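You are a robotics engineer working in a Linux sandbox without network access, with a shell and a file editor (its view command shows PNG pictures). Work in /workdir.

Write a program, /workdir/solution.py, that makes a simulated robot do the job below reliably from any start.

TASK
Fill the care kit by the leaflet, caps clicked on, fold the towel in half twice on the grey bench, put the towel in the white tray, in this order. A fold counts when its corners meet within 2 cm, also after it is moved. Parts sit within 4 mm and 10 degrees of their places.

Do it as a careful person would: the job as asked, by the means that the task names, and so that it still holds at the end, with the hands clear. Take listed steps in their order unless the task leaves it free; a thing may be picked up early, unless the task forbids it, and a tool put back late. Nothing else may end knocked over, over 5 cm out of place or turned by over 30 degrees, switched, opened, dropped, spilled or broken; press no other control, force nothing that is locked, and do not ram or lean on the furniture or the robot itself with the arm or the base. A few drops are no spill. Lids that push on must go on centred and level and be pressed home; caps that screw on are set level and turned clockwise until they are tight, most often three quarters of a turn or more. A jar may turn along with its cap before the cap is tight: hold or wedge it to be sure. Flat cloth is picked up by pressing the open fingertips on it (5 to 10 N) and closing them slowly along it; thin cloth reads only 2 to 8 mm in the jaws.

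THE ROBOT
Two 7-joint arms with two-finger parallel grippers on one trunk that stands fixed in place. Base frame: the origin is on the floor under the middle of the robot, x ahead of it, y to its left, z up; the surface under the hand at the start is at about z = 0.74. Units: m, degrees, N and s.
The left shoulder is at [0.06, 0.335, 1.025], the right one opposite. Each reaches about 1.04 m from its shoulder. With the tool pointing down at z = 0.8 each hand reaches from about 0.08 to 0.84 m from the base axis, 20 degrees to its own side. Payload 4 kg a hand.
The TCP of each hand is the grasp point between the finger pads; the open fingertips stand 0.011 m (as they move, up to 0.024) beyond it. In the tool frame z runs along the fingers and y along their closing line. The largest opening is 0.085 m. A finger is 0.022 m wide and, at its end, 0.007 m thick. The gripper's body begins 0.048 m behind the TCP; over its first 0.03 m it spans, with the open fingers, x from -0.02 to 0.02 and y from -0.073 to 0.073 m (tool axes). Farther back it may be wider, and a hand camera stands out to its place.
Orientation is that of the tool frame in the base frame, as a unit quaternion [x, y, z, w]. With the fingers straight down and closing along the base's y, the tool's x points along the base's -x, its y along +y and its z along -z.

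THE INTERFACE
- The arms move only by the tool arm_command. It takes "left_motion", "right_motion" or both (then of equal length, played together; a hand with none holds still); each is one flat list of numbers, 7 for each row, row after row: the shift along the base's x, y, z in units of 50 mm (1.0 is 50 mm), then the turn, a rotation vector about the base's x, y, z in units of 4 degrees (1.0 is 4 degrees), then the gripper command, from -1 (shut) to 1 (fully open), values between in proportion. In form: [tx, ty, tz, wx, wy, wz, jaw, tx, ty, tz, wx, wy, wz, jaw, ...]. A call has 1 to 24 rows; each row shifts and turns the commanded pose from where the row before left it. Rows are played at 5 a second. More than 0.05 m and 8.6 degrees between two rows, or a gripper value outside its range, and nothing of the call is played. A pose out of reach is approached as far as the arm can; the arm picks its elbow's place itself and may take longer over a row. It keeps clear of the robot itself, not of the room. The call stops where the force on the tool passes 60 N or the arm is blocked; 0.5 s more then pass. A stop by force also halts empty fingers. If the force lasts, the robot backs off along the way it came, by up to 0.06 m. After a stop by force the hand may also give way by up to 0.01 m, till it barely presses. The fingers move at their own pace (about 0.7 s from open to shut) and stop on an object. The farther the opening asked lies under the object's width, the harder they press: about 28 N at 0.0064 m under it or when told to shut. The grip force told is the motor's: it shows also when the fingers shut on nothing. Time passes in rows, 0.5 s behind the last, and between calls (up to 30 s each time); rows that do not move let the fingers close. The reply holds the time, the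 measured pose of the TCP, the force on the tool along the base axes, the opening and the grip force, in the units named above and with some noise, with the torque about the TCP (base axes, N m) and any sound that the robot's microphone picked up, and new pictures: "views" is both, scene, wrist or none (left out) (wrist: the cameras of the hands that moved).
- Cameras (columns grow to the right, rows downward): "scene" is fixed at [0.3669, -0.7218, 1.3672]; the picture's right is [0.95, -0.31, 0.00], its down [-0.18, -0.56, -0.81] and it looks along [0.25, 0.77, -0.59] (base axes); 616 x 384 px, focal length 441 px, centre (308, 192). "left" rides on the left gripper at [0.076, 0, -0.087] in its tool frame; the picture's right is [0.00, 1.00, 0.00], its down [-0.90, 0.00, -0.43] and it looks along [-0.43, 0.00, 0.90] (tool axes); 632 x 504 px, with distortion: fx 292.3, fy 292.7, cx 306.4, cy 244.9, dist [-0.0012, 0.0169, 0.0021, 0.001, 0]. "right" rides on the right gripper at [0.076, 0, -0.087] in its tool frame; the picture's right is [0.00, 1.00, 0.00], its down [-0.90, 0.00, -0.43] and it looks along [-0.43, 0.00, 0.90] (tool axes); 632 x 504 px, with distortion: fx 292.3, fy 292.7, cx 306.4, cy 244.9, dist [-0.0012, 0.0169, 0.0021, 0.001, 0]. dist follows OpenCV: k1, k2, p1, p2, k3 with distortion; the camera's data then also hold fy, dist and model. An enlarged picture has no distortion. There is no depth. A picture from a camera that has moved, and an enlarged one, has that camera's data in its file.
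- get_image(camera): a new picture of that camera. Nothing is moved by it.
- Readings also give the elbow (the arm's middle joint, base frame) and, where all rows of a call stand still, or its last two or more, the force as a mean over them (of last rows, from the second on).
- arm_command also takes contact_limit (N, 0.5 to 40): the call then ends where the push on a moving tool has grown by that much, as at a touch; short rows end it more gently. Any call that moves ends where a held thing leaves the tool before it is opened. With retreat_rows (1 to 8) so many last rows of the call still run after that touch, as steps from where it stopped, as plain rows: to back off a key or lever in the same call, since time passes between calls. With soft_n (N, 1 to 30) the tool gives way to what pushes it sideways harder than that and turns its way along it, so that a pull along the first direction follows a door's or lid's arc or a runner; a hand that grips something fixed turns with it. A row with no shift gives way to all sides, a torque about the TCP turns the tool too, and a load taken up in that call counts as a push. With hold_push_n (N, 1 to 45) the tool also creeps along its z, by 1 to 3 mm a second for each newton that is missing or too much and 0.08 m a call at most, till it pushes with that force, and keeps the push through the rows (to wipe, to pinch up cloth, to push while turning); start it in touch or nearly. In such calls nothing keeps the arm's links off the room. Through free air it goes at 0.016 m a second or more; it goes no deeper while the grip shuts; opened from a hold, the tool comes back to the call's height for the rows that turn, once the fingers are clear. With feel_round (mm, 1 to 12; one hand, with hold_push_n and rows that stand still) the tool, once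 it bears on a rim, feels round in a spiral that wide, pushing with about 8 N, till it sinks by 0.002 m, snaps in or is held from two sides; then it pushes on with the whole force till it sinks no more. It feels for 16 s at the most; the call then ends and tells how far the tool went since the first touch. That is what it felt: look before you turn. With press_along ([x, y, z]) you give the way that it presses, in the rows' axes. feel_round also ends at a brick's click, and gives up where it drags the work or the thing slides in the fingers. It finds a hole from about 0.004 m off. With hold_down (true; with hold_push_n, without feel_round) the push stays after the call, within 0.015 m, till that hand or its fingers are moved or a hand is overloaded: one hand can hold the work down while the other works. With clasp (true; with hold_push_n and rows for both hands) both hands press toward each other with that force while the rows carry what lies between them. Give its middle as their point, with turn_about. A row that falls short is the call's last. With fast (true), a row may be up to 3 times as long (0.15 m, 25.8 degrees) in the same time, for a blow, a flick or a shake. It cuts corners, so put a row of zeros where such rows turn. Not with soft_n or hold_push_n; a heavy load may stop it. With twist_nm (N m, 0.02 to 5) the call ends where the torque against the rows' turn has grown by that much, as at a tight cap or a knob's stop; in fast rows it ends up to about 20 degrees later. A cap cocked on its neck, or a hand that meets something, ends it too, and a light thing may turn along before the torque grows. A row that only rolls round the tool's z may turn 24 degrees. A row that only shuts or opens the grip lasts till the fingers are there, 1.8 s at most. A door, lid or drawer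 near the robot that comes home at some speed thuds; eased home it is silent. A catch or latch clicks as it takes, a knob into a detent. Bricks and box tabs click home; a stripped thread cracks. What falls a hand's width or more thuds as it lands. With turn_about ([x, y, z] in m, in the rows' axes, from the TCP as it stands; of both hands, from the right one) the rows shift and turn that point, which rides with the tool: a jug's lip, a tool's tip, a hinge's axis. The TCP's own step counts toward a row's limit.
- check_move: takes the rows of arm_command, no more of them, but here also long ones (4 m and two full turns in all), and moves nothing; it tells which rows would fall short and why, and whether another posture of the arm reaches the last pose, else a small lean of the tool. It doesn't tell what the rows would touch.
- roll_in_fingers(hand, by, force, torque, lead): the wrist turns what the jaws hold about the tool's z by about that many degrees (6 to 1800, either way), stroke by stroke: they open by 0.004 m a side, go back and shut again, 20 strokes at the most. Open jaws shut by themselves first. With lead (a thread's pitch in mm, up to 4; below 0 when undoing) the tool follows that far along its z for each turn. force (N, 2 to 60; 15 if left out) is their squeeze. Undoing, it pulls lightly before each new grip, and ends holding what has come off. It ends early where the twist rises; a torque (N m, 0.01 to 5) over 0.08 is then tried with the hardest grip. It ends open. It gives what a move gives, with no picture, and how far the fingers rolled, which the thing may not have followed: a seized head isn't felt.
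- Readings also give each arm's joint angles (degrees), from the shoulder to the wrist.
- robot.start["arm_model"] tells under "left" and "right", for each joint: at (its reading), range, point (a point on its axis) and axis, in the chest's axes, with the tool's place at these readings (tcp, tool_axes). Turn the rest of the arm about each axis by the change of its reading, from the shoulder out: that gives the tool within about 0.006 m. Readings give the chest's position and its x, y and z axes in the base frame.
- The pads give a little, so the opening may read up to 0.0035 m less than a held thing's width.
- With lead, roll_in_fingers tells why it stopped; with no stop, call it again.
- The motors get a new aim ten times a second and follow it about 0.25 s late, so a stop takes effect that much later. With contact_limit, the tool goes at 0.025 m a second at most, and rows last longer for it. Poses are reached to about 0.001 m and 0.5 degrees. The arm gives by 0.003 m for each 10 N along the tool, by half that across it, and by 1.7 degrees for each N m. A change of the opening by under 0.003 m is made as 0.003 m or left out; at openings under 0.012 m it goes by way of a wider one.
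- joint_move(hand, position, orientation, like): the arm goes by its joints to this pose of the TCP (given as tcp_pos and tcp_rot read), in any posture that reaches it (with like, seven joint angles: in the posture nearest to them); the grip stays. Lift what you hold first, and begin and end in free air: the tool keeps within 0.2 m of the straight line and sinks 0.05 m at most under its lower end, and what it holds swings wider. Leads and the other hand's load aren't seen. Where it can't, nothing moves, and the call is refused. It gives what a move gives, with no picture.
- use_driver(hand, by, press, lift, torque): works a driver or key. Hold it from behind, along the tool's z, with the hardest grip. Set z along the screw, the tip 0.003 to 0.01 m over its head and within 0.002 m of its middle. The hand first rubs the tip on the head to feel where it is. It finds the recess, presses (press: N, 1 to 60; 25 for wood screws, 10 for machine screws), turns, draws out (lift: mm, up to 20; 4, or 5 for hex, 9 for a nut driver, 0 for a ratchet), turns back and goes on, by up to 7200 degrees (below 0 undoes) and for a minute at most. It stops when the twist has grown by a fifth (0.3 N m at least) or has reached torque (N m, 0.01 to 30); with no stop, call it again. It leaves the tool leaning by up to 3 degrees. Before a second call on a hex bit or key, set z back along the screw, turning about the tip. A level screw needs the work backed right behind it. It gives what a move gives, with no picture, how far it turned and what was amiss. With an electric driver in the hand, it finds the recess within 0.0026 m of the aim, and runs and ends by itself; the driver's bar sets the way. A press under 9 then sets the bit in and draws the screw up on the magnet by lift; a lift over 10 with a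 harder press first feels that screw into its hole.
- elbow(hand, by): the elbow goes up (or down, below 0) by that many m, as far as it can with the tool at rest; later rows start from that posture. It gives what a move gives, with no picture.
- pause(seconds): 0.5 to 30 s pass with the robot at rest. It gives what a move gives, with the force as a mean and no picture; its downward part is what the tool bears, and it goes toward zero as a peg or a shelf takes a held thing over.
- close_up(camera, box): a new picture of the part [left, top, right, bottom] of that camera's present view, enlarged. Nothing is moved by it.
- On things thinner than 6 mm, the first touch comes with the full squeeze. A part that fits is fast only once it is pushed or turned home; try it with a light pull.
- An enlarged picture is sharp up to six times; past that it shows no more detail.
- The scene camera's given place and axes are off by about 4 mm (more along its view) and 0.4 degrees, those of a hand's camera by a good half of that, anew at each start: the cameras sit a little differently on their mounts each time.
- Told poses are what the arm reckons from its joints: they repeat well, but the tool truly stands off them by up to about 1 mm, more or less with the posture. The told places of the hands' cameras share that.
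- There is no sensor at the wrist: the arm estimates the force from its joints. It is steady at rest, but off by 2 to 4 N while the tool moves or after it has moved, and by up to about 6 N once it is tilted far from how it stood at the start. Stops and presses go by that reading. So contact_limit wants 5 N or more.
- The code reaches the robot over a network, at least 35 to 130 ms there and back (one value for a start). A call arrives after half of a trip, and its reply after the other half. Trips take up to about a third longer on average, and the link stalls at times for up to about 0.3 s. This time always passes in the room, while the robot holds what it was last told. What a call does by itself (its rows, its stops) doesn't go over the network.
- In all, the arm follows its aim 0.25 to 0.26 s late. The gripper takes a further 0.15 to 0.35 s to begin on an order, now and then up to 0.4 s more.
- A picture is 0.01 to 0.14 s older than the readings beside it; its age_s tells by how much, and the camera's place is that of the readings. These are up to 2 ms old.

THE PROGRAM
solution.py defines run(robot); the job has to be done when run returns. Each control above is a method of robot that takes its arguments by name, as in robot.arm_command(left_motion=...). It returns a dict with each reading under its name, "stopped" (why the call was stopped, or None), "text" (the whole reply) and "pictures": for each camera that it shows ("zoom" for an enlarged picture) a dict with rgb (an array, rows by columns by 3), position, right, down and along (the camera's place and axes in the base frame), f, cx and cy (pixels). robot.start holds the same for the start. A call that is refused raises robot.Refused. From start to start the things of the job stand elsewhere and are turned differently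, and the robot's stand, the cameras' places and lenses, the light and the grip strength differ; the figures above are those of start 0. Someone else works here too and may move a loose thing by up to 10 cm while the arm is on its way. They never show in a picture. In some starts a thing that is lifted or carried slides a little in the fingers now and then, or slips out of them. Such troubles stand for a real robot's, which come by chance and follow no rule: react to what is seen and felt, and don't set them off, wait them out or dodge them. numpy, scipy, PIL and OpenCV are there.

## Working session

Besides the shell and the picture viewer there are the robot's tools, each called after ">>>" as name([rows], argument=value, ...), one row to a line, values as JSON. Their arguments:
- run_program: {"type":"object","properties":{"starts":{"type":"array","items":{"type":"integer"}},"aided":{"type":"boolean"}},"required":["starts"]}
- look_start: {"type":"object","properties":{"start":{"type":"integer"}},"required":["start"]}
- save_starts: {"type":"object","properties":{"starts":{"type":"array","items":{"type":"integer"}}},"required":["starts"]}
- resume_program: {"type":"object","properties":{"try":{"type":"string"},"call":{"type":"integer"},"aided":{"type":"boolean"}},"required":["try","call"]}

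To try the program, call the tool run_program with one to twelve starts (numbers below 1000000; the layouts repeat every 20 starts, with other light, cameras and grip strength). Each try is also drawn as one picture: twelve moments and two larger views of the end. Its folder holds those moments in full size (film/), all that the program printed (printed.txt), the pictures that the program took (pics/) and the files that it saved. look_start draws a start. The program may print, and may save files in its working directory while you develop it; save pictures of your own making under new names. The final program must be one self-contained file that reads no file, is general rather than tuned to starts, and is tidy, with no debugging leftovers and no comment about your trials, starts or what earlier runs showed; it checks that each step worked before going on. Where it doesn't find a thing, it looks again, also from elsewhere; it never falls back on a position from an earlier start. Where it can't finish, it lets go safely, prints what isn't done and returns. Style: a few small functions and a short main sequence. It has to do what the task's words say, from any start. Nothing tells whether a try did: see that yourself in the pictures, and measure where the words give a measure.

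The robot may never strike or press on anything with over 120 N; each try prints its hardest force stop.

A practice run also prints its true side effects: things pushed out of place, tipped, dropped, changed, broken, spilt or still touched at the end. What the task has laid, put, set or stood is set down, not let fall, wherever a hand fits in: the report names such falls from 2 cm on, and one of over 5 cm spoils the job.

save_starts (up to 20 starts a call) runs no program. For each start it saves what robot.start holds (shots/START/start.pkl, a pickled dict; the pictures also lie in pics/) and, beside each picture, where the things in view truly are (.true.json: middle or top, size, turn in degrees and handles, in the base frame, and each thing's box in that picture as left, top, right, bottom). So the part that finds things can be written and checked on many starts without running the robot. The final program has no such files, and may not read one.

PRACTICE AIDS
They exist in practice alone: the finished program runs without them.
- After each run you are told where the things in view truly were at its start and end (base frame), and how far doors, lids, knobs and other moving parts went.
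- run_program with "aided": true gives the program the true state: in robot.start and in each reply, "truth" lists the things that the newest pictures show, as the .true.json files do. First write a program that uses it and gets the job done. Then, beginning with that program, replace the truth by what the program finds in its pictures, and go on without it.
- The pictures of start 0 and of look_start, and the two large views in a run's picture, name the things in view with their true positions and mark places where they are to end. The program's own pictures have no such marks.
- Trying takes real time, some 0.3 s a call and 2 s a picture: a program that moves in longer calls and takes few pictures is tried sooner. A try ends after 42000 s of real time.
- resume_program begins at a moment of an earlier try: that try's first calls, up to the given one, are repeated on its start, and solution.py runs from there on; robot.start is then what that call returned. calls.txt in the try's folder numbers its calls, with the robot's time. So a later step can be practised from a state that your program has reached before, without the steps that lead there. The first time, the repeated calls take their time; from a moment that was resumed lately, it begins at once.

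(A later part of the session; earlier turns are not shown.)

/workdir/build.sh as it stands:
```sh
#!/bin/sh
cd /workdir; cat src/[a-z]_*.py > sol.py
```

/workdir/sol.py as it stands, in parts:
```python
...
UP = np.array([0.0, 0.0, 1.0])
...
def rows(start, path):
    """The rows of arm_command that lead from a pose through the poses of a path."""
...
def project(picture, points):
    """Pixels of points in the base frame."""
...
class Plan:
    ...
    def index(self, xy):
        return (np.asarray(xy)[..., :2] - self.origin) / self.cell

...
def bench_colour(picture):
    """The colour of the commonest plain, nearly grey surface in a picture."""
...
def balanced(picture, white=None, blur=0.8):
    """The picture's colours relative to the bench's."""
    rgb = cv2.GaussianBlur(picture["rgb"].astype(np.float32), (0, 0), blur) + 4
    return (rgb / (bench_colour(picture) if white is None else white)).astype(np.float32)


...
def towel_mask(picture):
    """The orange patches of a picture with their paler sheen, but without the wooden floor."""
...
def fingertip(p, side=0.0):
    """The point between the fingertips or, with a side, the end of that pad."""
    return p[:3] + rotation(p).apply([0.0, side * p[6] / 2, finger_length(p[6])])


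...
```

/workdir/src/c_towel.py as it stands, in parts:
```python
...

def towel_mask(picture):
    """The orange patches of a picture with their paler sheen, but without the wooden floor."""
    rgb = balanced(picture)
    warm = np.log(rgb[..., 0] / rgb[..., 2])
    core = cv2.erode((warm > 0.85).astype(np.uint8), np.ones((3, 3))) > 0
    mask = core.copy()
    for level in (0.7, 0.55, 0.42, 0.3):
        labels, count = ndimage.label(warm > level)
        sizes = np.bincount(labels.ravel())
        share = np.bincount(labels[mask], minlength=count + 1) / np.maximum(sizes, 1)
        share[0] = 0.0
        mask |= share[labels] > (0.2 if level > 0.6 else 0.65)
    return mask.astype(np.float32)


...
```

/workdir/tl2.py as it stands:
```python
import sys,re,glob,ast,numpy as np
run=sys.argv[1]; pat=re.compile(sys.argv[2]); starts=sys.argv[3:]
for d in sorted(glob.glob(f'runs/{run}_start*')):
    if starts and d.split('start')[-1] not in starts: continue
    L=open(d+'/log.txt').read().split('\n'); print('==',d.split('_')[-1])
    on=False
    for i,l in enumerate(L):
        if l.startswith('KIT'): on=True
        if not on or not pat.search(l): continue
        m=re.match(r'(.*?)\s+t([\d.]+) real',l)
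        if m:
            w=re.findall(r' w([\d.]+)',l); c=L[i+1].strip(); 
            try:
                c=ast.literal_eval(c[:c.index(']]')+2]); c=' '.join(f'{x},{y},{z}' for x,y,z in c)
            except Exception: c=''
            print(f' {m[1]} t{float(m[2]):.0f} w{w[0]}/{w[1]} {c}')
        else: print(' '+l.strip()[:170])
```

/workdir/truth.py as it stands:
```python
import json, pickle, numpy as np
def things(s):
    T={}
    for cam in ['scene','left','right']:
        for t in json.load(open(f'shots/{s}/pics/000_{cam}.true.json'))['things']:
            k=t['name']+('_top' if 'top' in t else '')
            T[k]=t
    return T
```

View /workdir/viz/a.png

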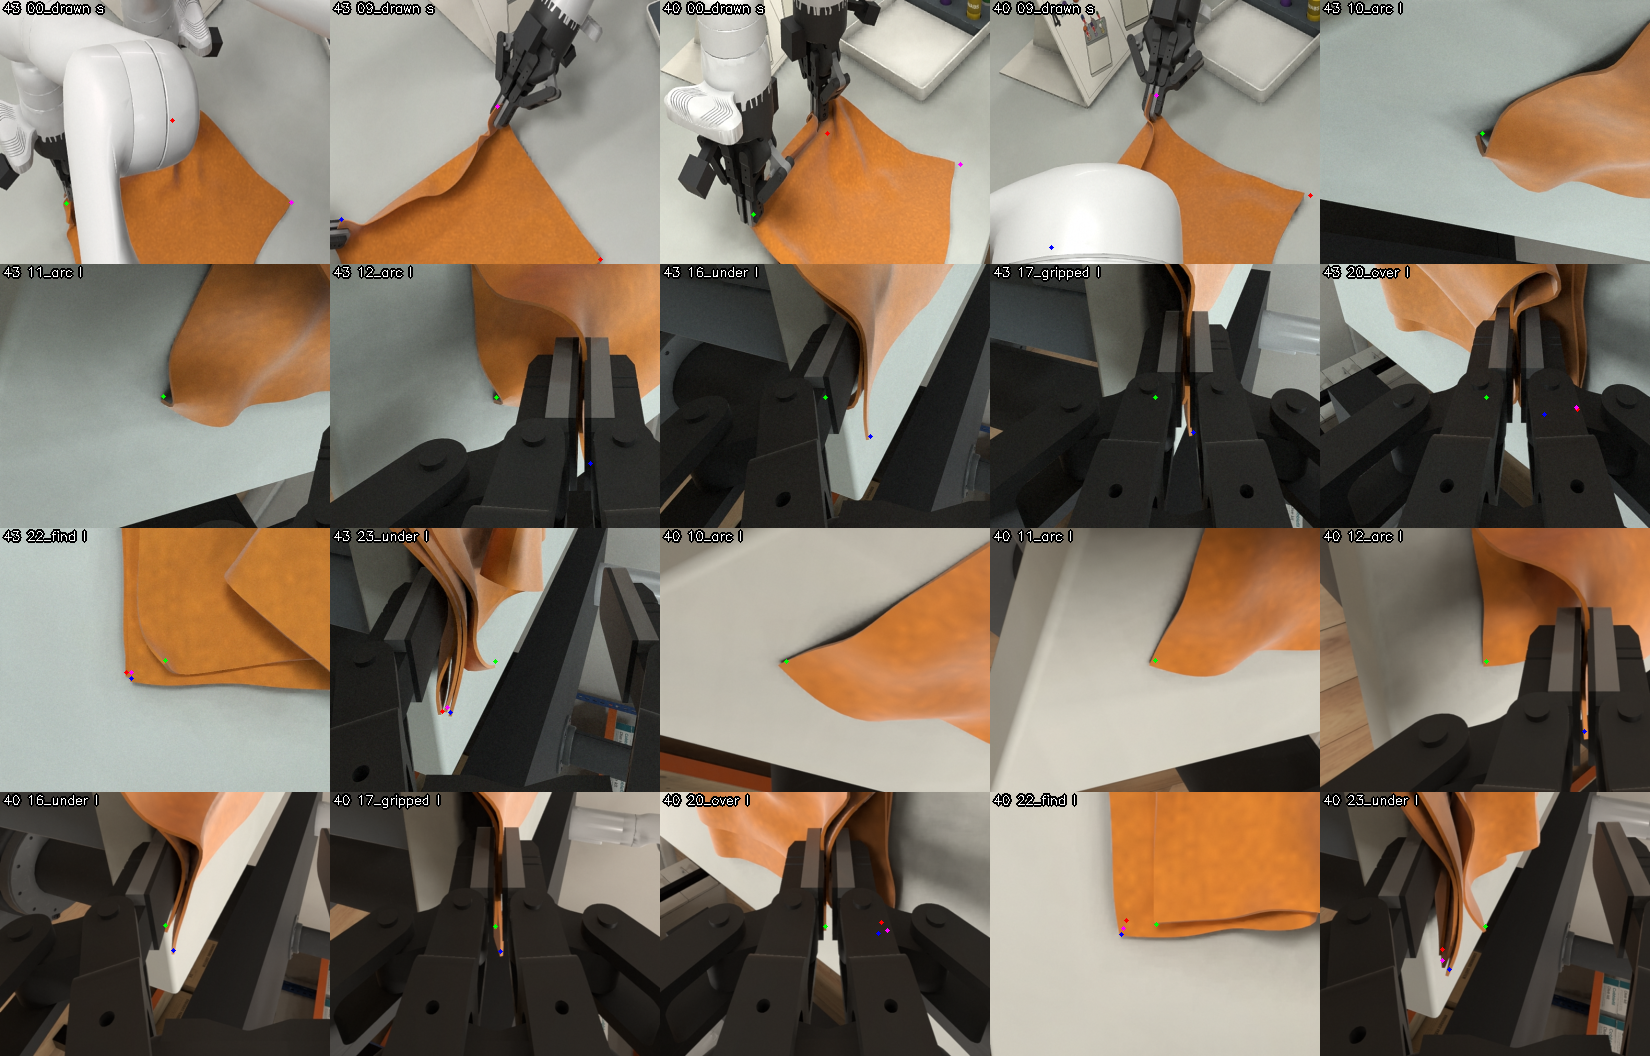

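```bash
cd /workdir; cat > t13.py <<'EOF'
import sys,re,glob,ast,numpy as np
for run in sys.argv[1:]:
  for d in sorted(glob.glob(f'runs/{run}_start*')):
    L=open(d+'/log.txt').read().split('\n'); rows=[]
    for i,l in enumerate(L):
        m=re.match(r'(.*?)\s+t([\d.]+) real',l)
        if m:
            c=L[i+1].strip()
            try: c=np.array(ast.literal_eval(c[:c.index(']]')+2]))
            except Exception: continue
            tcp=[np.array(ast.literal_eval(x))*1000-[0,0,740] for x in re.findall(r'\|[lr] (\[[^\]]*\])',l)]
            rows.append((m[1].split()[0],c,tcp))
    tags=[r[0] for r in rows]
    if 'shut' not in tags or 'lifted' not in tags: continue
    out=[]
    k=tags.index('lifted'); c,tcp=rows[k][1:]; held=[int(np.linalg.norm(c-t,axis=1).argmin()) for t in tcp]
    out.append(f"passes {tags.count('shut')} held {held} below tcp {[int(round(t[2]-c[h,2])) for h,t in zip(held,tcp)]}")
    k=tags.index('shut'); 
    looks=[r for r in rows if r[0]=='look']
    if len(looks)>1: out.append(f"z after {looks[1][1][held,2].tolist()}")
    if 'arc' in tags:
        k=tags.index('arc'); out.append(f"comb2 z {rows[k-1][1][held,2].tolist()} arc z {rows[k][1][held,2].tolist()}")
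    if 'FOLD2' in tags: out.append(f"fold2 z {rows[tags.index('FOLD2')][1][held,2].tolist()}")
    print(d[5:],' | '.join(out))
EOF
python3 t13.py 044 045; python3 z2.py 7 240 '045_40,41,42,43,53,57,67:(10|11|12|13)_arc:left' >/dev/null; python3 - <<'EOF'
import subprocess,glob
args=[]
for cam in('left','right'):
  for s in (40,41,42,43,53,57,67):
    f=sorted(glob.glob(f'/workdir/runs/045_start{s}/snap_*_arc.pkl'))[0].split('snap_')[-1][:-4]
    args.append(f'045_{s}:{f}:{cam}')
subprocess.run(['python3','z2.py','7','260']+args,cwd='/workdir')
EOF
```

```text
044_start0 passes 1 held [1, 0] below tcp [31, 8] | z after [1, 14] | comb2 z [17, 21] arc z [17, 22] | fold2 z [10, 2]
044_start1 passes 1 held [1, 0] below tcp [38, 40] | z after [1, 1] | comb2 z [1, 1] arc z [1, 1] | fold2 z [19, 1]
044_start10 passes 1 held [1, 0] below tcp [30, 16] | z after [1, 1]
044_start2 passes 1 held [1, 0] below tcp [32, 14] | z after [1, 15]
044_start3 passes 1 held [1, 0] below tcp [41, 43] | z after [1, 4] | comb2 z [4, 4] arc z [5, 4] | fold2 z [13, 4]
044_start5 passes 1 held [1, 0] below tcp [33, 17] | z after [1, 13]
044_start7 passes 1 held [1, 0] below tcp [20, 26] | z after [1, 12] | comb2 z [1, 9] arc z [1, 9] | fold2 z [22, 3]
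044_start8 passes 1 held [1, 0] below tcp [44, 13] | z after [2, 14] | comb2 z [1, 17] arc z [1, 17]
045_start40 passes 1 held [1, 0] below tcp [34, 38] | z after [2, 6] | comb2 z [1, 10] arc z [1, 11] | fold2 z [15, 1]
045_start41 passes 1 held [1, 0] below tcp [46, 15] | z after [1, 13] | comb2 z [1, 9] arc z [1, 9] | fold2 z [23, 2]
045_start42 passes 1 held [1, 0] below tcp [38, 12] | z after [1, 14] | comb2 z [1, 6] arc z [1, 6] | fold2 z [22, 3]
045_start43 passes 1 held [1, 0] below tcp [42, 24] | z after [3, 14] | comb2 z [1, 7] arc z [1, 8] | fold2 z [18, 1]
045_start48 passes 2 held [1, 0] below tcp [46, 16] | z after [1, 14]
045_start50 passes 4 held [1, 0] below tcp [16, 15] | z after [1, 14]
045_start53 passes 1 held [1, 0] below tcp [30, 16] | z after [1, 21] | comb2 z [1, 18] arc z [1, 18] | fold2 z [15, 4]
045_start57 passes 1 held [1, 0] below tcp [26, 23] | z after [1, 1] | comb2 z [1, 4] arc z [1, 5] | fold2 z [18, 1]
045_start58 passes 1 held [1, 0] below tcp [34, 18] | z after [1, 8]
045_start67 passes 2 held [1, 0] below tcp [12, 15] | z after [1, 1] | comb2 z [91, 91] arc z [131, 132] | fold2 z [12, 9]
045_start72 passes 2 held [1, 0] below tcp [23, 29] | z after [1, 16]
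14
```

View /workdir/viz/a.png

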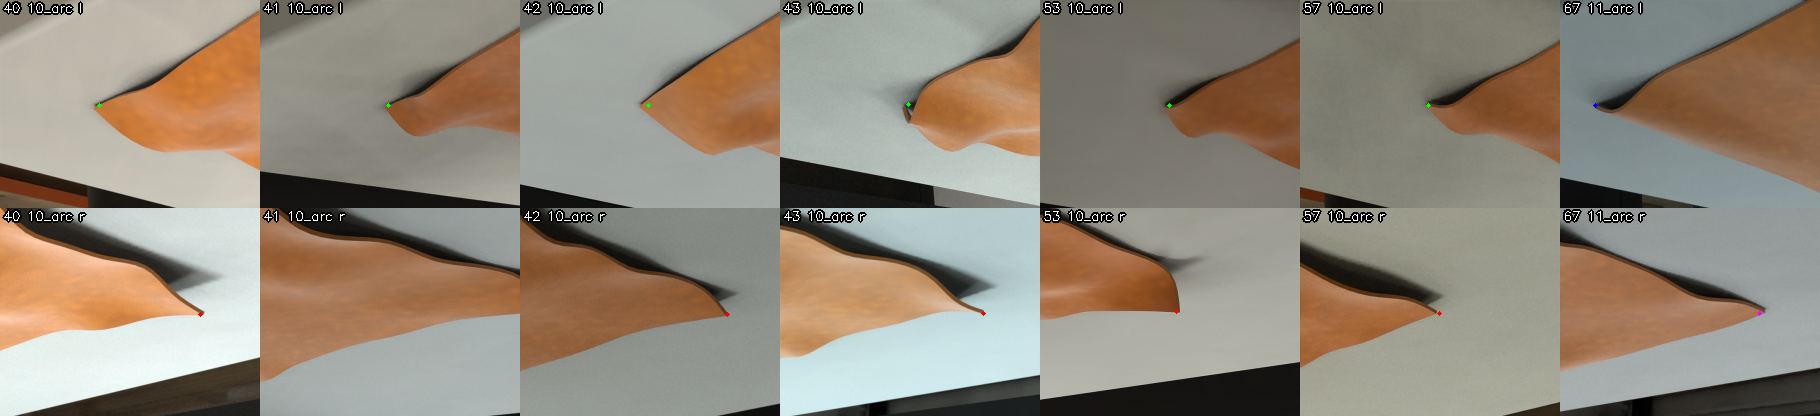

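```bash
cd /workdir; cat > t14.py <<'EOF'
import pickle,json,numpy as np,cv2,sys
from sol import *
from truth import things
tiles=[]
for s in map(int,sys.argv[1:]):
    st=pickle.load(open(f'shots/{s}/start.pkl','rb')); T=things(s)['towel']; c=np.array(T['own_corners'])
    print(s,((c-np.r_[c.mean(0)[:2],0.74])*1000).round().astype(int).tolist(),(c.mean(0)*1000).round(),T.get('top_z'))
    for cam in('left','scene'):
        p=st['pictures'][cam]; u=project(p,c.mean(0)+0.02*UP); r=0.13*p['f']/np.linalg.norm(p['position']-c.mean(0))
        M=np.array([[150/r,0,150-150/r*u[0]],[0,150/r,150-150/r*u[1]]]); im=cv2.warpAffine(p['rgb'][:,:,::-1].copy(),M,(300,300),flags=cv2.INTER_CUBIC)
        for j,q in enumerate(project(p,c)):
            cv2.circle(im,tuple(int(v) for v in M@np.r_[q,1]),3,[(0,0,255),(0,255,0),(255,0,0),(255,0,255)][j],-1)
        tiles.append(im)
cv2.imwrite('viz/a.png',np.vstack([np.hstack(tiles[0::2]),np.hstack(tiles[1::2])]))
EOF
python3 t14.py 0 1 2 3 7 8; python3 t14.py $(seq 0 19) | cut -c1-140 | tail -14; python3 t14.py 0 1 2 3 7 8 >/dev/null; ls runs/045_start43/pics | head -80 | tail -30
```

```text
0 [[80, -48, 2], [68, 60, 1], [-86, 39, 1], [-63, -50, 1]] [615. 143. 741.] 0.833
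1 [[88, -24, 2], [52, 72, 1], [-95, 14, 2], [-47, -62, 1]] [508.  46. 742.] 0.838
2 [[77, -54, 4], [72, 55, 1], [-83, 44, 2], [-64, -46, 1]] [544.  48. 742.] 0.84
3 [[84, -35, 1], [56, 63, 1], [-89, 28, 1], [-52, -57, 1]] [617.  53. 741.] 0.83
7 [[82, -45, 5], [67, 60, 1], [-87, 36, 2], [-61, -50, 1]] [555.   4. 742.] 0.841
8 [[86, -16, 4], [57, 73, 1], [-98, 10, 2], [-44, -66, 1]] [420.  12. 742.] 0.84
6 [[86, -41, 4], [59, 58, 1], [-90, 24, 2], [-54, -43, 1]] [523. 212. 742.] 0.837
7 [[82, -45, 5], [67, 60, 1], [-87, 36, 2], [-61, -50, 1]] [555.   4. 742.] 0.841
8 [[86, -16, 4], [57, 73, 1], [-98, 10, 2], [-44, -66, 1]] [420.  12. 742.] 0.84
9 [[78, -49, 5], [67, 56, 1], [-85, 39, 2], [-59, -45, 1]] [578. 136. 742.] 0.84
10 [[93, -13, 4], [34, 82, 1], [-94, -2, 1], [-34, -68, 1]] [409. -54. 742.] 0.84
11 [[70, -54, 1], [83, 44, 1], [-85, 48, 1], [-67, -40, 1]] [375.  10. 741.] 0.833
12 [[66, -63, 3], [77, 42, 1], [-76, 54, 2], [-67, -34, 1]] [467.  95. 742.] 0.839
13 [[86, -33, 4], [57, 64, 1], [-91, 25, 1], [-52, -56, 1]] [539.  10. 742.] 0.833
14 [[90, -22, 1], [39, 73, 1], [-91, 0, 2], [-39, -50, 1]] [512.  68. 741.] 0.843
15 [[75, -56, 1], [67, 52, 1], [-82, 38, 2], [-60, -34, 1]] [492.  44. 741.] 0.84
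16 [[83, -37, 4], [62, 63, 1], [-91, 27, 2], [-54, -52, 1]] [645.  28. 742.] 0.839
17 [[86, -32, 4], [56, 66, 1], [-90, 24, 2], [-50, -57, 1]] [611. 126. 742.] 0.842
18 [[85, -38, 5], [62, 58, 1], [-90, 30, 2], [-56, -51, 1]] [448. 180. 742.] 0.841
19 [[66, -56, 6], [86, 40, 1], [-83, 54, 1], [-70, -38, 1]] [476. 136. 742.] 0.833
058_right.json
058_right.png
060_right.json
060_right.png
063_right.json
063_right.png
068_right.json
068_right.png
069_right.json
069_right.png
072_right.json
072_right.png
074_right.json
074_right.png
079_right.json
079_right.png
080_right.json
080_right.png
083_right.json
083_right.png
085_right.json
085_right.png
093_right.json
093_right.png
099_right.json
099_right.png
101_right.json
101_right.png
104_right.json
104_right.png
```

View /workdir/viz/a.png

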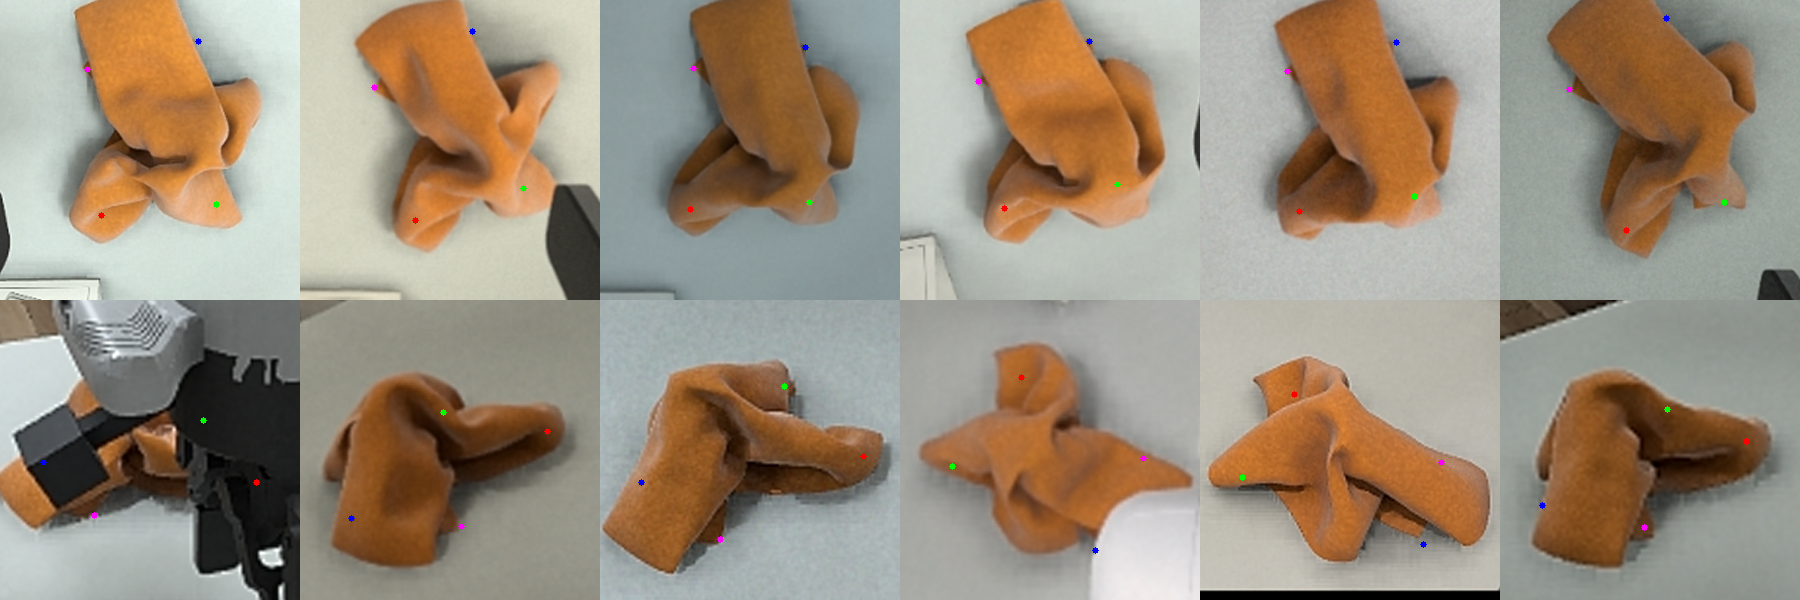

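```bash
cd /workdir; python3 z2.py 6 300 '045_40,41,42,43,48,50,53,57,58,67,72:flank:right:w'; python3 tl2.py 045 'flank err' | cut -c1-130
```

```text
18
== start40
 flank err tool [-16.0, -6.0, 21.0] base [-12.0, 10.0, -22.0] from pinch [-38.0, -44.0, -50.0]
== start41
 flank err tool [-1.0, -13.0, 14.0] base [-13.0, 14.0, -5.0] from pinch [-43.0, -49.0, -44.0]
== start42
 flank err tool [-15.0, 6.0, 21.0] base [-1.0, 8.0, -25.0] from pinch [-39.0, -62.0, -76.0]
== start43
 flank err tool [-16.0, 6.0, 29.0] base [-1.0, 14.0, -31.0] from pinch [-26.0, -40.0, -59.0]
== start45
== start48
 flank err tool [20.0, -39.0, 14.0] base [-28.0, 30.0, 20.0] from pinch [-51.0, -25.0, -8.0]
 flank err tool [11.0, -25.0, 5.0] base [-14.0, 20.0, 14.0] from pinch [-60.0, -33.0, -25.0]
== start50
 flank err tool [-17.0, -4.0, 22.0] base [-10.0, 11.0, -24.0] from pinch [-45.0, -50.0, -63.0]
== start53
 flank err tool [-18.0, 8.0, 32.0] base [-2.0, 15.0, -35.0] from pinch [-24.0, -40.0, -63.0]
== start57
 flank err tool [-17.0, 13.0, 34.0] base [4.0, 16.0, -36.0] from pinch [-25.0, -47.0, -76.0]
== start58
 flank err tool [-18.0, 15.0, 41.0] base [6.0, 21.0, -42.0] from pinch [-31.0, -50.0, -93.0]
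 flank err tool [-4.0, 10.0, 21.0] base [5.0, 13.0, -19.0] from pinch [-10.0, -45.0, -47.0]
== start67
 flank err tool [3.0, -4.0, 8.0] base [0.0, 10.0, -1.0] from pinch [-54.0, -48.0, -52.0]
== start72
 flank err tool [-7.0, -16.0, 16.0] base [-17.0, 13.0, -9.0] from pinch [-55.0, -57.0, -60.0]
```

View /workdir/viz/a.png

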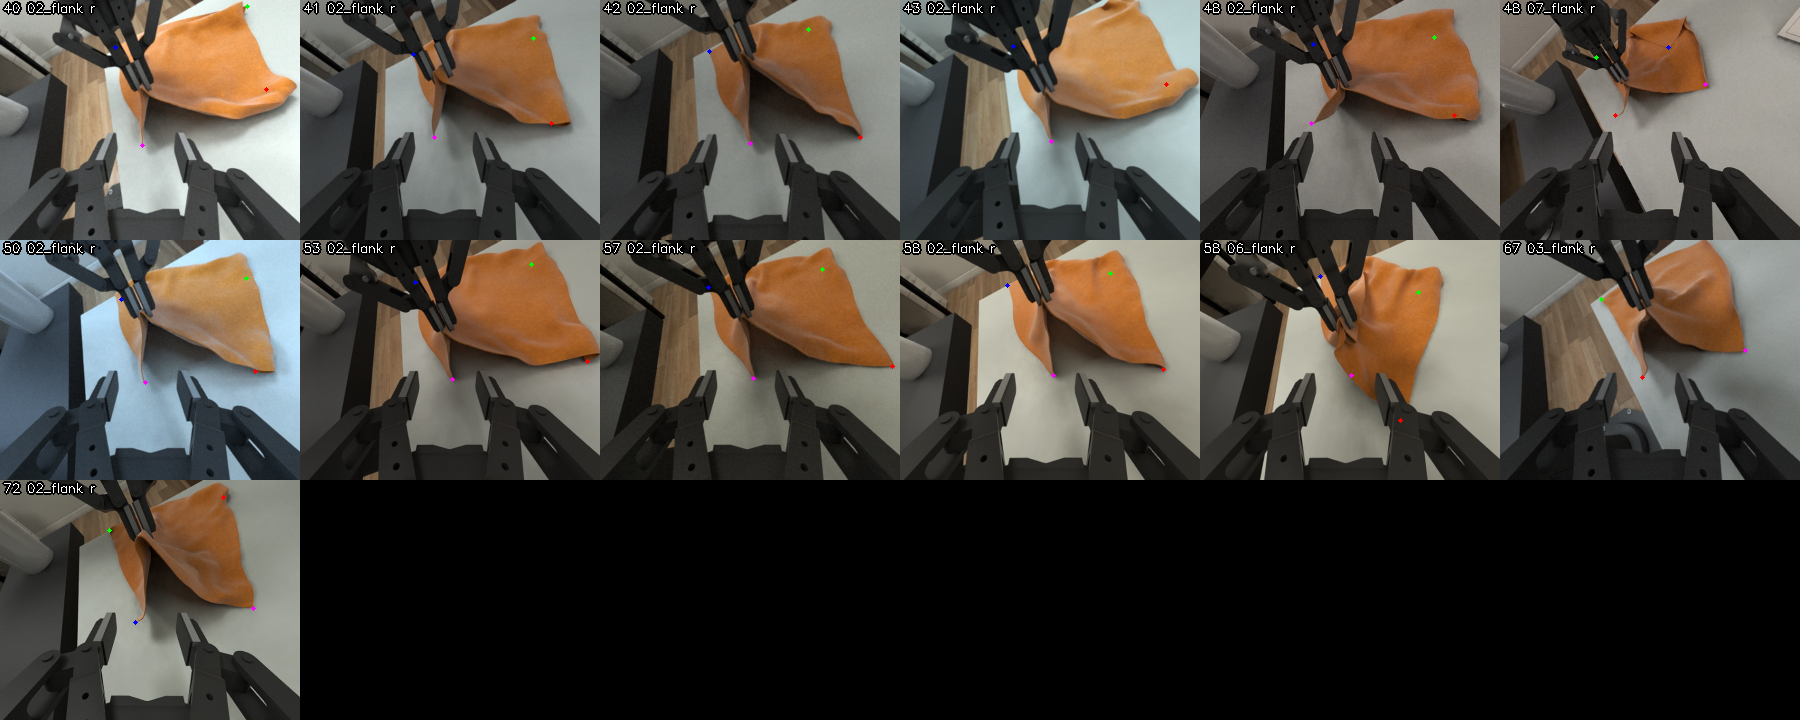

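```bash
cd /workdir; cat > t15.py <<'EOF'
import glob,pickle,numpy as np,cv2
from sol import *
tiles=[]
for f in sorted(glob.glob('runs/045_start*/snap_*_flank.pkl')):
    d=pickle.load(open(f,'rb')); out=[]
    k=d['corners'][np.linalg.norm(d['corners']-(fingertip(d['pose']['left'])-0.05*UP),axis=1).argmin()]
    for kind in('wide','zoom'):
        p=d[kind]['right']; m=towel_mask(p)>0.5
        lab,n=ndimage.label(m,np.ones((3,3))); m=lab==1+np.bincount(lab.ravel())[1:].argmax()
        u=project(p,k); s=p['f']/np.linalg.norm(k-p['position'])
        v,c=np.nonzero(m); ok=np.hypot(c-u[0],v-u[1])<0.045*s; v,c=v[ok],c[ok]
        low=v>=v.max()-max(0.001*s,1); q=np.array([c[low].mean(),v[low].mean()])+0.5
        out.append(((q-u)/s*1000).round(1).tolist())
    im=p['rgb'][:,:,::-1].copy(); cs,_=cv2.findContours(m.astype(np.uint8),cv2.RETR_EXTERNAL,cv2.CHAIN_APPROX_NONE); cv2.drawContours(im,cs,-1,(0,255,0),1)
    cv2.circle(im,tuple(int(x) for x in u),5,(255,0,0),-1); tiles.append(cv2.resize(im,(250,200),interpolation=cv2.INTER_AREA))
    print(f[5:22],out,p['rgb'].shape)
while len(tiles)%7: tiles.append(tiles[0]*0)
cv2.imwrite('viz/a.png',np.vstack([np.hstack(tiles[i:i+7]) for i in range(0,len(tiles),7)]))
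EOF
python3 t15.py
```

```text
045_start40/snap_ [[-0.5, -3.2], [-0.7, -1.0]] (504, 632, 3)
045_start41/snap_ [[-0.4, -1.8], [-0.0, 1.3]] (504, 632, 3)
045_start42/snap_ [[-0.6, -2.4], [-15.4, -33.0]] (504, 632, 3)
045_start43/snap_ [[-0.3, -2.8], [-15.4, -32.8]] (504, 632, 3)
045_start48/snap_ [[4.0, -0.5], [3.5, -0.5]] (504, 632, 3)
045_start48/snap_ [[8.3, -2.1], [4.1, -0.4]] (504, 632, 3)
045_start50/snap_ [[-3.2, -5.6], [-2.2, -0.3]] (504, 632, 3)
045_start53/snap_ [[-1.6, -0.9], [-14.3, -22.6]] (504, 632, 3)
045_start57/snap_ [[-0.0, -2.8], [0.5, -1.6]] (504, 632, 3)
045_start58/snap_ [[0.3, -1.1], [1.2, -0.4]] (504, 632, 3)
045_start58/snap_ [[30.2, 33.4], [30.2, 32.6]] (504, 632, 3)Traceback (most recent call last):
  File "/workdir/t15.py", line 12, in <module>
    low=v>=v.max()-max(0.001*s,1); q=np.array([c[low].mean(),v[low].mean()])+0.5
           ~~~~~^^
    return umr_maximum(a, axis, None, out, keepdims, initial, where)
ValueError: zero-size array to reduction operation maximum which has no identity
```

View /workdir/viz/a.png

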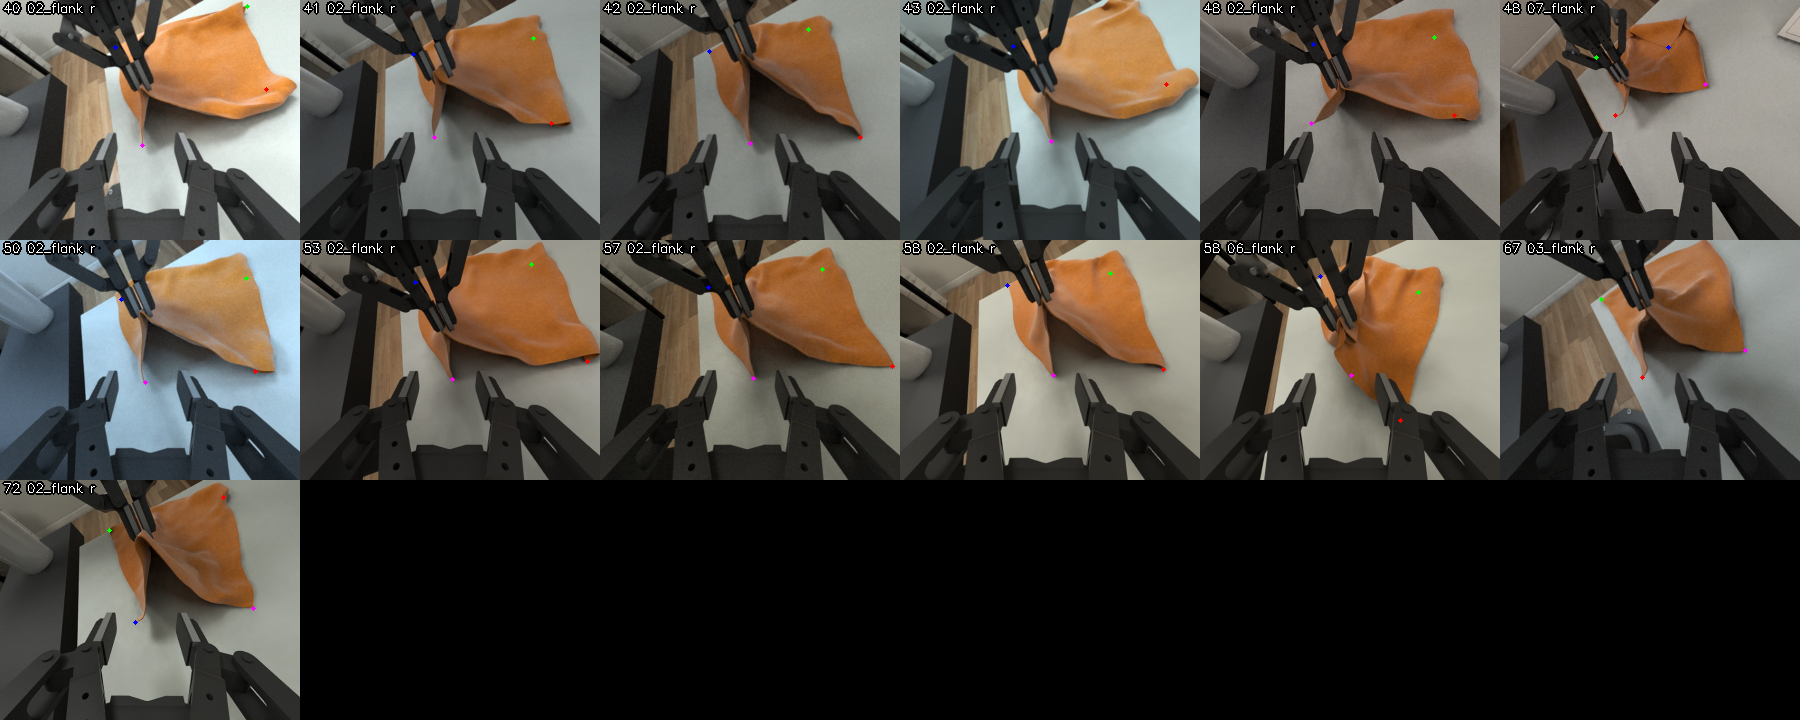

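```bash
cd /workdir; python3 - <<'EOF'
import re
s=open('src/c_towel.py').read()
s=s.replace('''def towel_mask(picture):
    """The orange patches of a picture with their paler sheen, but without the wooden floor."""
    rgb = balanced(picture)''','''def towel_mask(picture, white=None):
    """The orange patches of a picture with their paler sheen, but without the wooden floor."""
    rgb = balanced(picture, white)''')
open('src/c_towel.py','w').write(s)
s=open('t15.py').read()
s=s.replace("towel_mask(p)>0.5","towel_mask(p,bench_colour(d['wide']['right']))>0.5").replace("m=lab==1+np.bincount(lab.ravel())[1:].argmax()","m=(np.bincount(lab.ravel())[lab]>300)&m").replace("        low=v>=","        if not len(v): out.append(None); continue\n        low=v>=")
open('t15.py','w').write(s)
EOF
./build.sh; python3 t15.py
```

```text
045_start40/snap_ [[-0.5, -3.2], [-0.6, -1.0]] (504, 632, 3)
045_start41/snap_ [[-0.4, -1.8], [-0.0, 1.3]] (504, 632, 3)
045_start42/snap_ [[-0.6, -2.4], [-0.1, -1.6]] (504, 632, 3)
045_start43/snap_ [[-0.3, -2.8], [-0.2, -1.4]] (504, 632, 3)
045_start48/snap_ [[4.0, -0.5], [3.5, -0.5]] (504, 632, 3)
045_start48/snap_ [[8.3, -2.1], [4.1, -0.4]] (504, 632, 3)
045_start50/snap_ [[-3.2, -5.6], [-2.2, -0.3]] (504, 632, 3)
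045_start53/snap_ [[-1.6, -0.9], [-0.7, -2.7]] (504, 632, 3)
045_start57/snap_ [[-0.0, -2.8], [0.5, -1.6]] (504, 632, 3)
045_start58/snap_ [[0.3, -1.1], [1.2, -0.4]] (504, 632, 3)
045_start58/snap_ [[30.2, 33.4], [30.2, 32.6]] (504, 632, 3)
045_start67/snap_ [[0.1, -0.3], [0.5, 0.9]] (504, 632, 3)
045_start72/snap_ [[0.9, -1.3], [0.7, -1.4]] (504, 632, 3)
```

View /workdir/viz/a.png

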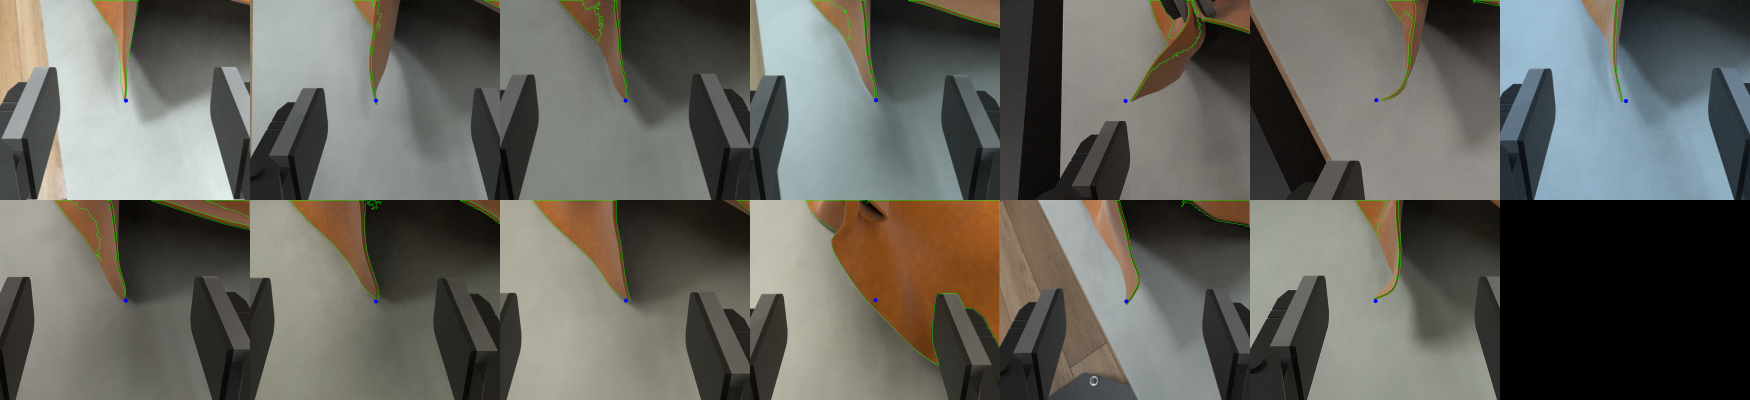

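```bash
cd /workdir; cat > j3.py <<'EOF'
"""joints at the notes: j3.py RUN start..."""
import sys,json,re,numpy as np
for s in sys.argv[2:]:
    d=f'runs/{sys.argv[1]}_start{s}'; J=[json.loads(l) for l in open(d+'/joints.jsonl')]; print('==',s)
    for l in open(d+'/log.txt'):
        m=re.match(r'(\w+).*?\s+t([\d.]+) real',l)
        if l.startswith(('untwist','   now','!!','SPOILT','ways')): print('   ',l.strip()[:150])
        if not m or m[1] not in('look','flank','gripped','lifted','drawn','landed','FOLD1','over','FOLD2','offered','overtray','laid'): continue
        t=float(m[2]); out=[]
        for h in('left','right'):
            j=[r[h]['j'] for r in J if r['t']<=t+0.1 and h in r]
            out.append(' '.join(f'{v:4.0f}' for v in j[-1]) if j else '')
        print(f'{m[1]:8s}',' | '.join(out))
EOF
python3 j3.py 045 53 67 40 50
```

```text
== 53
look       43   21   11   73    1   79  -33 |   -6   17   -9   92    3   72   21
lifted     49    6   26   98  -11   74 -110 |   53   18   13   83  -11   74 -128
drawn      25   47   20   81  -17   55  -91 |   37   58   11   56  -10   68 -117
look       46   33   26   55   -5   98 -114 |   -1   18  -16   90    6   72    9
flank      18   31   -7  118  -33   26  -88 |  -28   65  -56  122  -44    8  108
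gripped   -69   81  -40  102  -11   59   50 |  -15   81  -72  122  -65  -29   57
lifted    -47   22  -25  103  -37   90  -47 |  -38   67 -108  110 -142  -46   30
drawn     -27   68  -18   63  -33   78  -49 |  -23   96  -90   70 -133  -58   68
landed    -40   62  -40  104   -9   42   31 |  -38   92  -80  131  -66  -41   67
FOLD1      -9    4  -47   96    9   74  -40 |  -61   70 -117   81 -108 -117  176
gripped   -72  100  -70   88   21   65   14 |  -61   70 -117   81 -108 -117  176
over       37   68  -30   63   47   94  -72 |  -61   70 -117   81 -108 -117  176
FOLD2      24   37  -25   88   18   60 -144 |  -61   70 -117   81 -108 -117  176
gripped   -69   95  -64   87   13   64   21 |  -61   70 -117   81 -108 -117  176
offered   -43   23  -58  108  -31   54  -83 |  -33   45  -97   98 -155  -49   28
    ways [np.float64(0.44), np.float64(0.24), np.float64(0.4)]
    SPOILT the tray is out of reach
== 67
look       44   40   27   44  -14   91  -25 |    3   17   11   92   -3   72   34
lifted     53   24   43   78  -26   82 -100 |   49   26   31   73  -22   82 -108
drawn      31   60   32   57  -39   70  -90 |   31   61   24   51  -31   70  -99
look       46   46   42   33  -22  105 -110 |    9   17    6   91   -2   72   22
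lifted     54   24   46   79  -17   84  -99 |   49   29   25   66  -12   87 -116
drawn      30   59   33   58  -30   70  -90 |   32   64   19   42  -18   76 -108
look       44   46   39   32  -21  105 -111 |    2   17   -4   91    1   72   18
flank      36   39   17   92  -38   54  -74 |  -45   78  -74  131  -62  -17  123
gripped   -44   74  -21   94  -40   66   65 |  -25   98  -91  109  -89  -49   98
lifted    -18   29   -0   89  -48   94  -51 |  -34   76 -111   92 -137  -64   38
drawn     -13   74    0   44  -51   89  -53 |  -17   98 -100   48 -130  -73   77
landed    -27   55  -19  106  -43   43   53 |  -35  102  -93  110  -92  -53  107
    !! fell short {'left': [0.446, 0.089, 1.092, 180.0, 9.0, -0.0, 0.085], 'right': [0.48, -0.591, 1.02, 205.0, 0.0, 0.0, 0.085]}
FOLD1      26   14  -12   83    9   76  -39 |  -62   73 -118   80 -108 -118  175
gripped   -57   85  -48   89  -12   58   39 |  -62   73 -118   80 -108 -118  175
over       50   74   -2   40   26   98  -55 |  -62   73 -118   80 -108 -118  175
FOLD2      44   42    4   74   -3   64 -130 |  -62   73 -118   80 -108 -118  175
gripped   -57   87  -51   88   -8   58   35 |  -62   73 -118   80 -108 -118  175
offered   -14   29  -32   90  -35   58  -86 |  -32   53  -92   81 -156  -62   43
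    ways [np.float64(0.46), np.float64(0.35), np.float64(0.46)]
    SPOILT the tray is out of reach
== 40
look       22   21    0   73    3   78  -22 |   -6   20  -23   90    8   72    6
lifted     21    9   16   94  -12   76  -93 |   55   31   10   62   -8   78 -166
drawn      11   47   13   79  -11   55  -86 |   43   69   20   30  -19   80 -153
look       33   28   19   62    0   94 -107 |    4   18   -9   90    3   72   12
flank     -26   40  -31  118  -30   30  -63 |  -15   71  -63  115  -47   -4  102
gripped   -76   90  -54   81    6   77   34 |   -2   84  -75  105  -75  -31   66
lifted    -60   38  -40   82  -24   97  -56 |  -17   70 -105   95 -128  -49   21
drawn     -35   79  -30   40  -17   94  -56 |   -7   98  -96   58 -126  -58   64
landed    -65   68  -51  101   10   50   22 |  -13   90  -80  110  -76  -36   75
FOLD1     -63   -2  -75   99   -0   72  -13 |  -61   70 -116   81 -108 -117  176
gripped   -78  101  -74   77   24   82   17 |  -61   70 -116   81 -108 -117  176
over       25   63  -37   84   54   87  -82 |  -61   70 -116   81 -108 -117  176
FOLD2       7   32  -37  102   24   54 -144 |  -61   70 -116   81 -108 -117  176
gripped   -75   95  -64   76   13   80   25 |  -61   70 -116   81 -108 -117  176
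offered   -50   30  -54   98  -23   65  -81 |  -11   46  -83   82 -153  -50   28
    ways [np.float64(0.33), np.float64(0.25), np.float64(0.37)]
overtray  -59   30  -54   81  -21   87  -80 |  -54   32  -72  106 -149  -23    2
laid      -59   30  -54   81  -21   87  -80 |   75   55   44  116 -163   -1    6
== 50
    !! stopped in row 3 (right hand): it sank and bears again, or is held from two sides; the commanded pose is now the measured one {'right': [0.34, -0.4
look       76   17   38   81   -5   78  -39 |   14   18   26   92   -8   72   38
lifted     49   -5   12  111  -15   64   59 |   85   -2   41  108  -13   62 -129
drawn      26   39   14   97  -21   45   89 |   49   47   34   88  -38   55  -91
look       75    6   37   93    1   75  -38 |   18   17   18   92   -6   72   25
flank      16   30   -0  129  -73   36  -37 |   -8   47  -20  140 -107   42  166
gripped   -63   76  -29  114  -25   51   67 |   -0   53  -34  133 -137   23  119
    !! fell short {'left': [0.281, 0.247, 1.073, 260.0, -8.0, -55.0, 0.0], 'right': [0.282, -0.071, 1.067, 100.0, -8.0, 55.0, 0.0]}
    SPOILT fell short
look       42   28   -1   62    7   97 -133 |  -38   59 -106   91 -122 -103  144
lifted     34   -1   -7  104   -1   76 -132 |   -3   26  -82   93 -154  -82    8
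drawn      22   40   -0   93   -0   47 -112 |    6   59  -55   80 -131  -67   23
look       43   28    0   62    6   96 -132 |  -40   53 -100   90 -127  -98  148
lifted     -0   -6  -30  108   -5   76   62 |   -3   22  -77   94 -159  -80   14
drawn       5   41  -20   96   16   46   59 |    4   60  -58   82 -128  -67   21
look       33    6  -10   92    8   75  -45 |  -39   55 -102   90 -126  -99  147
lifted     34   -7    3  110    0   77 -122 |    3   52 -111   93 -131 -104  160
    !! fell short {'left': [0.522, 0.212, 0.819, 270.0, 0.0, 0.0, 0.0], 'right': [0.522, -0.04, 0.819, 270.0, 0.0, 0.0, 0.0]}
    SPOILT fell short
    !! fell short {'left': [0.501, 0.215, 0.813, 270.0, -0.162, -0.324, 0.0], 'right': [0.484, -0.037, 0.816, 270.324, -0.081, 0.081, 0.0]}
```

```bash
cd /workdir; python3 - <<'EOF'
import subprocess,glob
args=[]
for tag,k,cam in(('under',1,'left'),('under',2,'left'),('find',-1,'left'),('offered',-1,'right')):
  for s in (40,41,42,43,53,57,67):
    f=sorted(glob.glob(f'/workdir/runs/045_start{s}/snap_*_{tag}.pkl'))[k].split('snap_')[-1][:-4]
    args.append(f'045_{s}:{f}:{cam}')
subprocess.run(['python3','z2.py','7','270']+args,cwd='/workdir')
EOF
```

```text
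28
```

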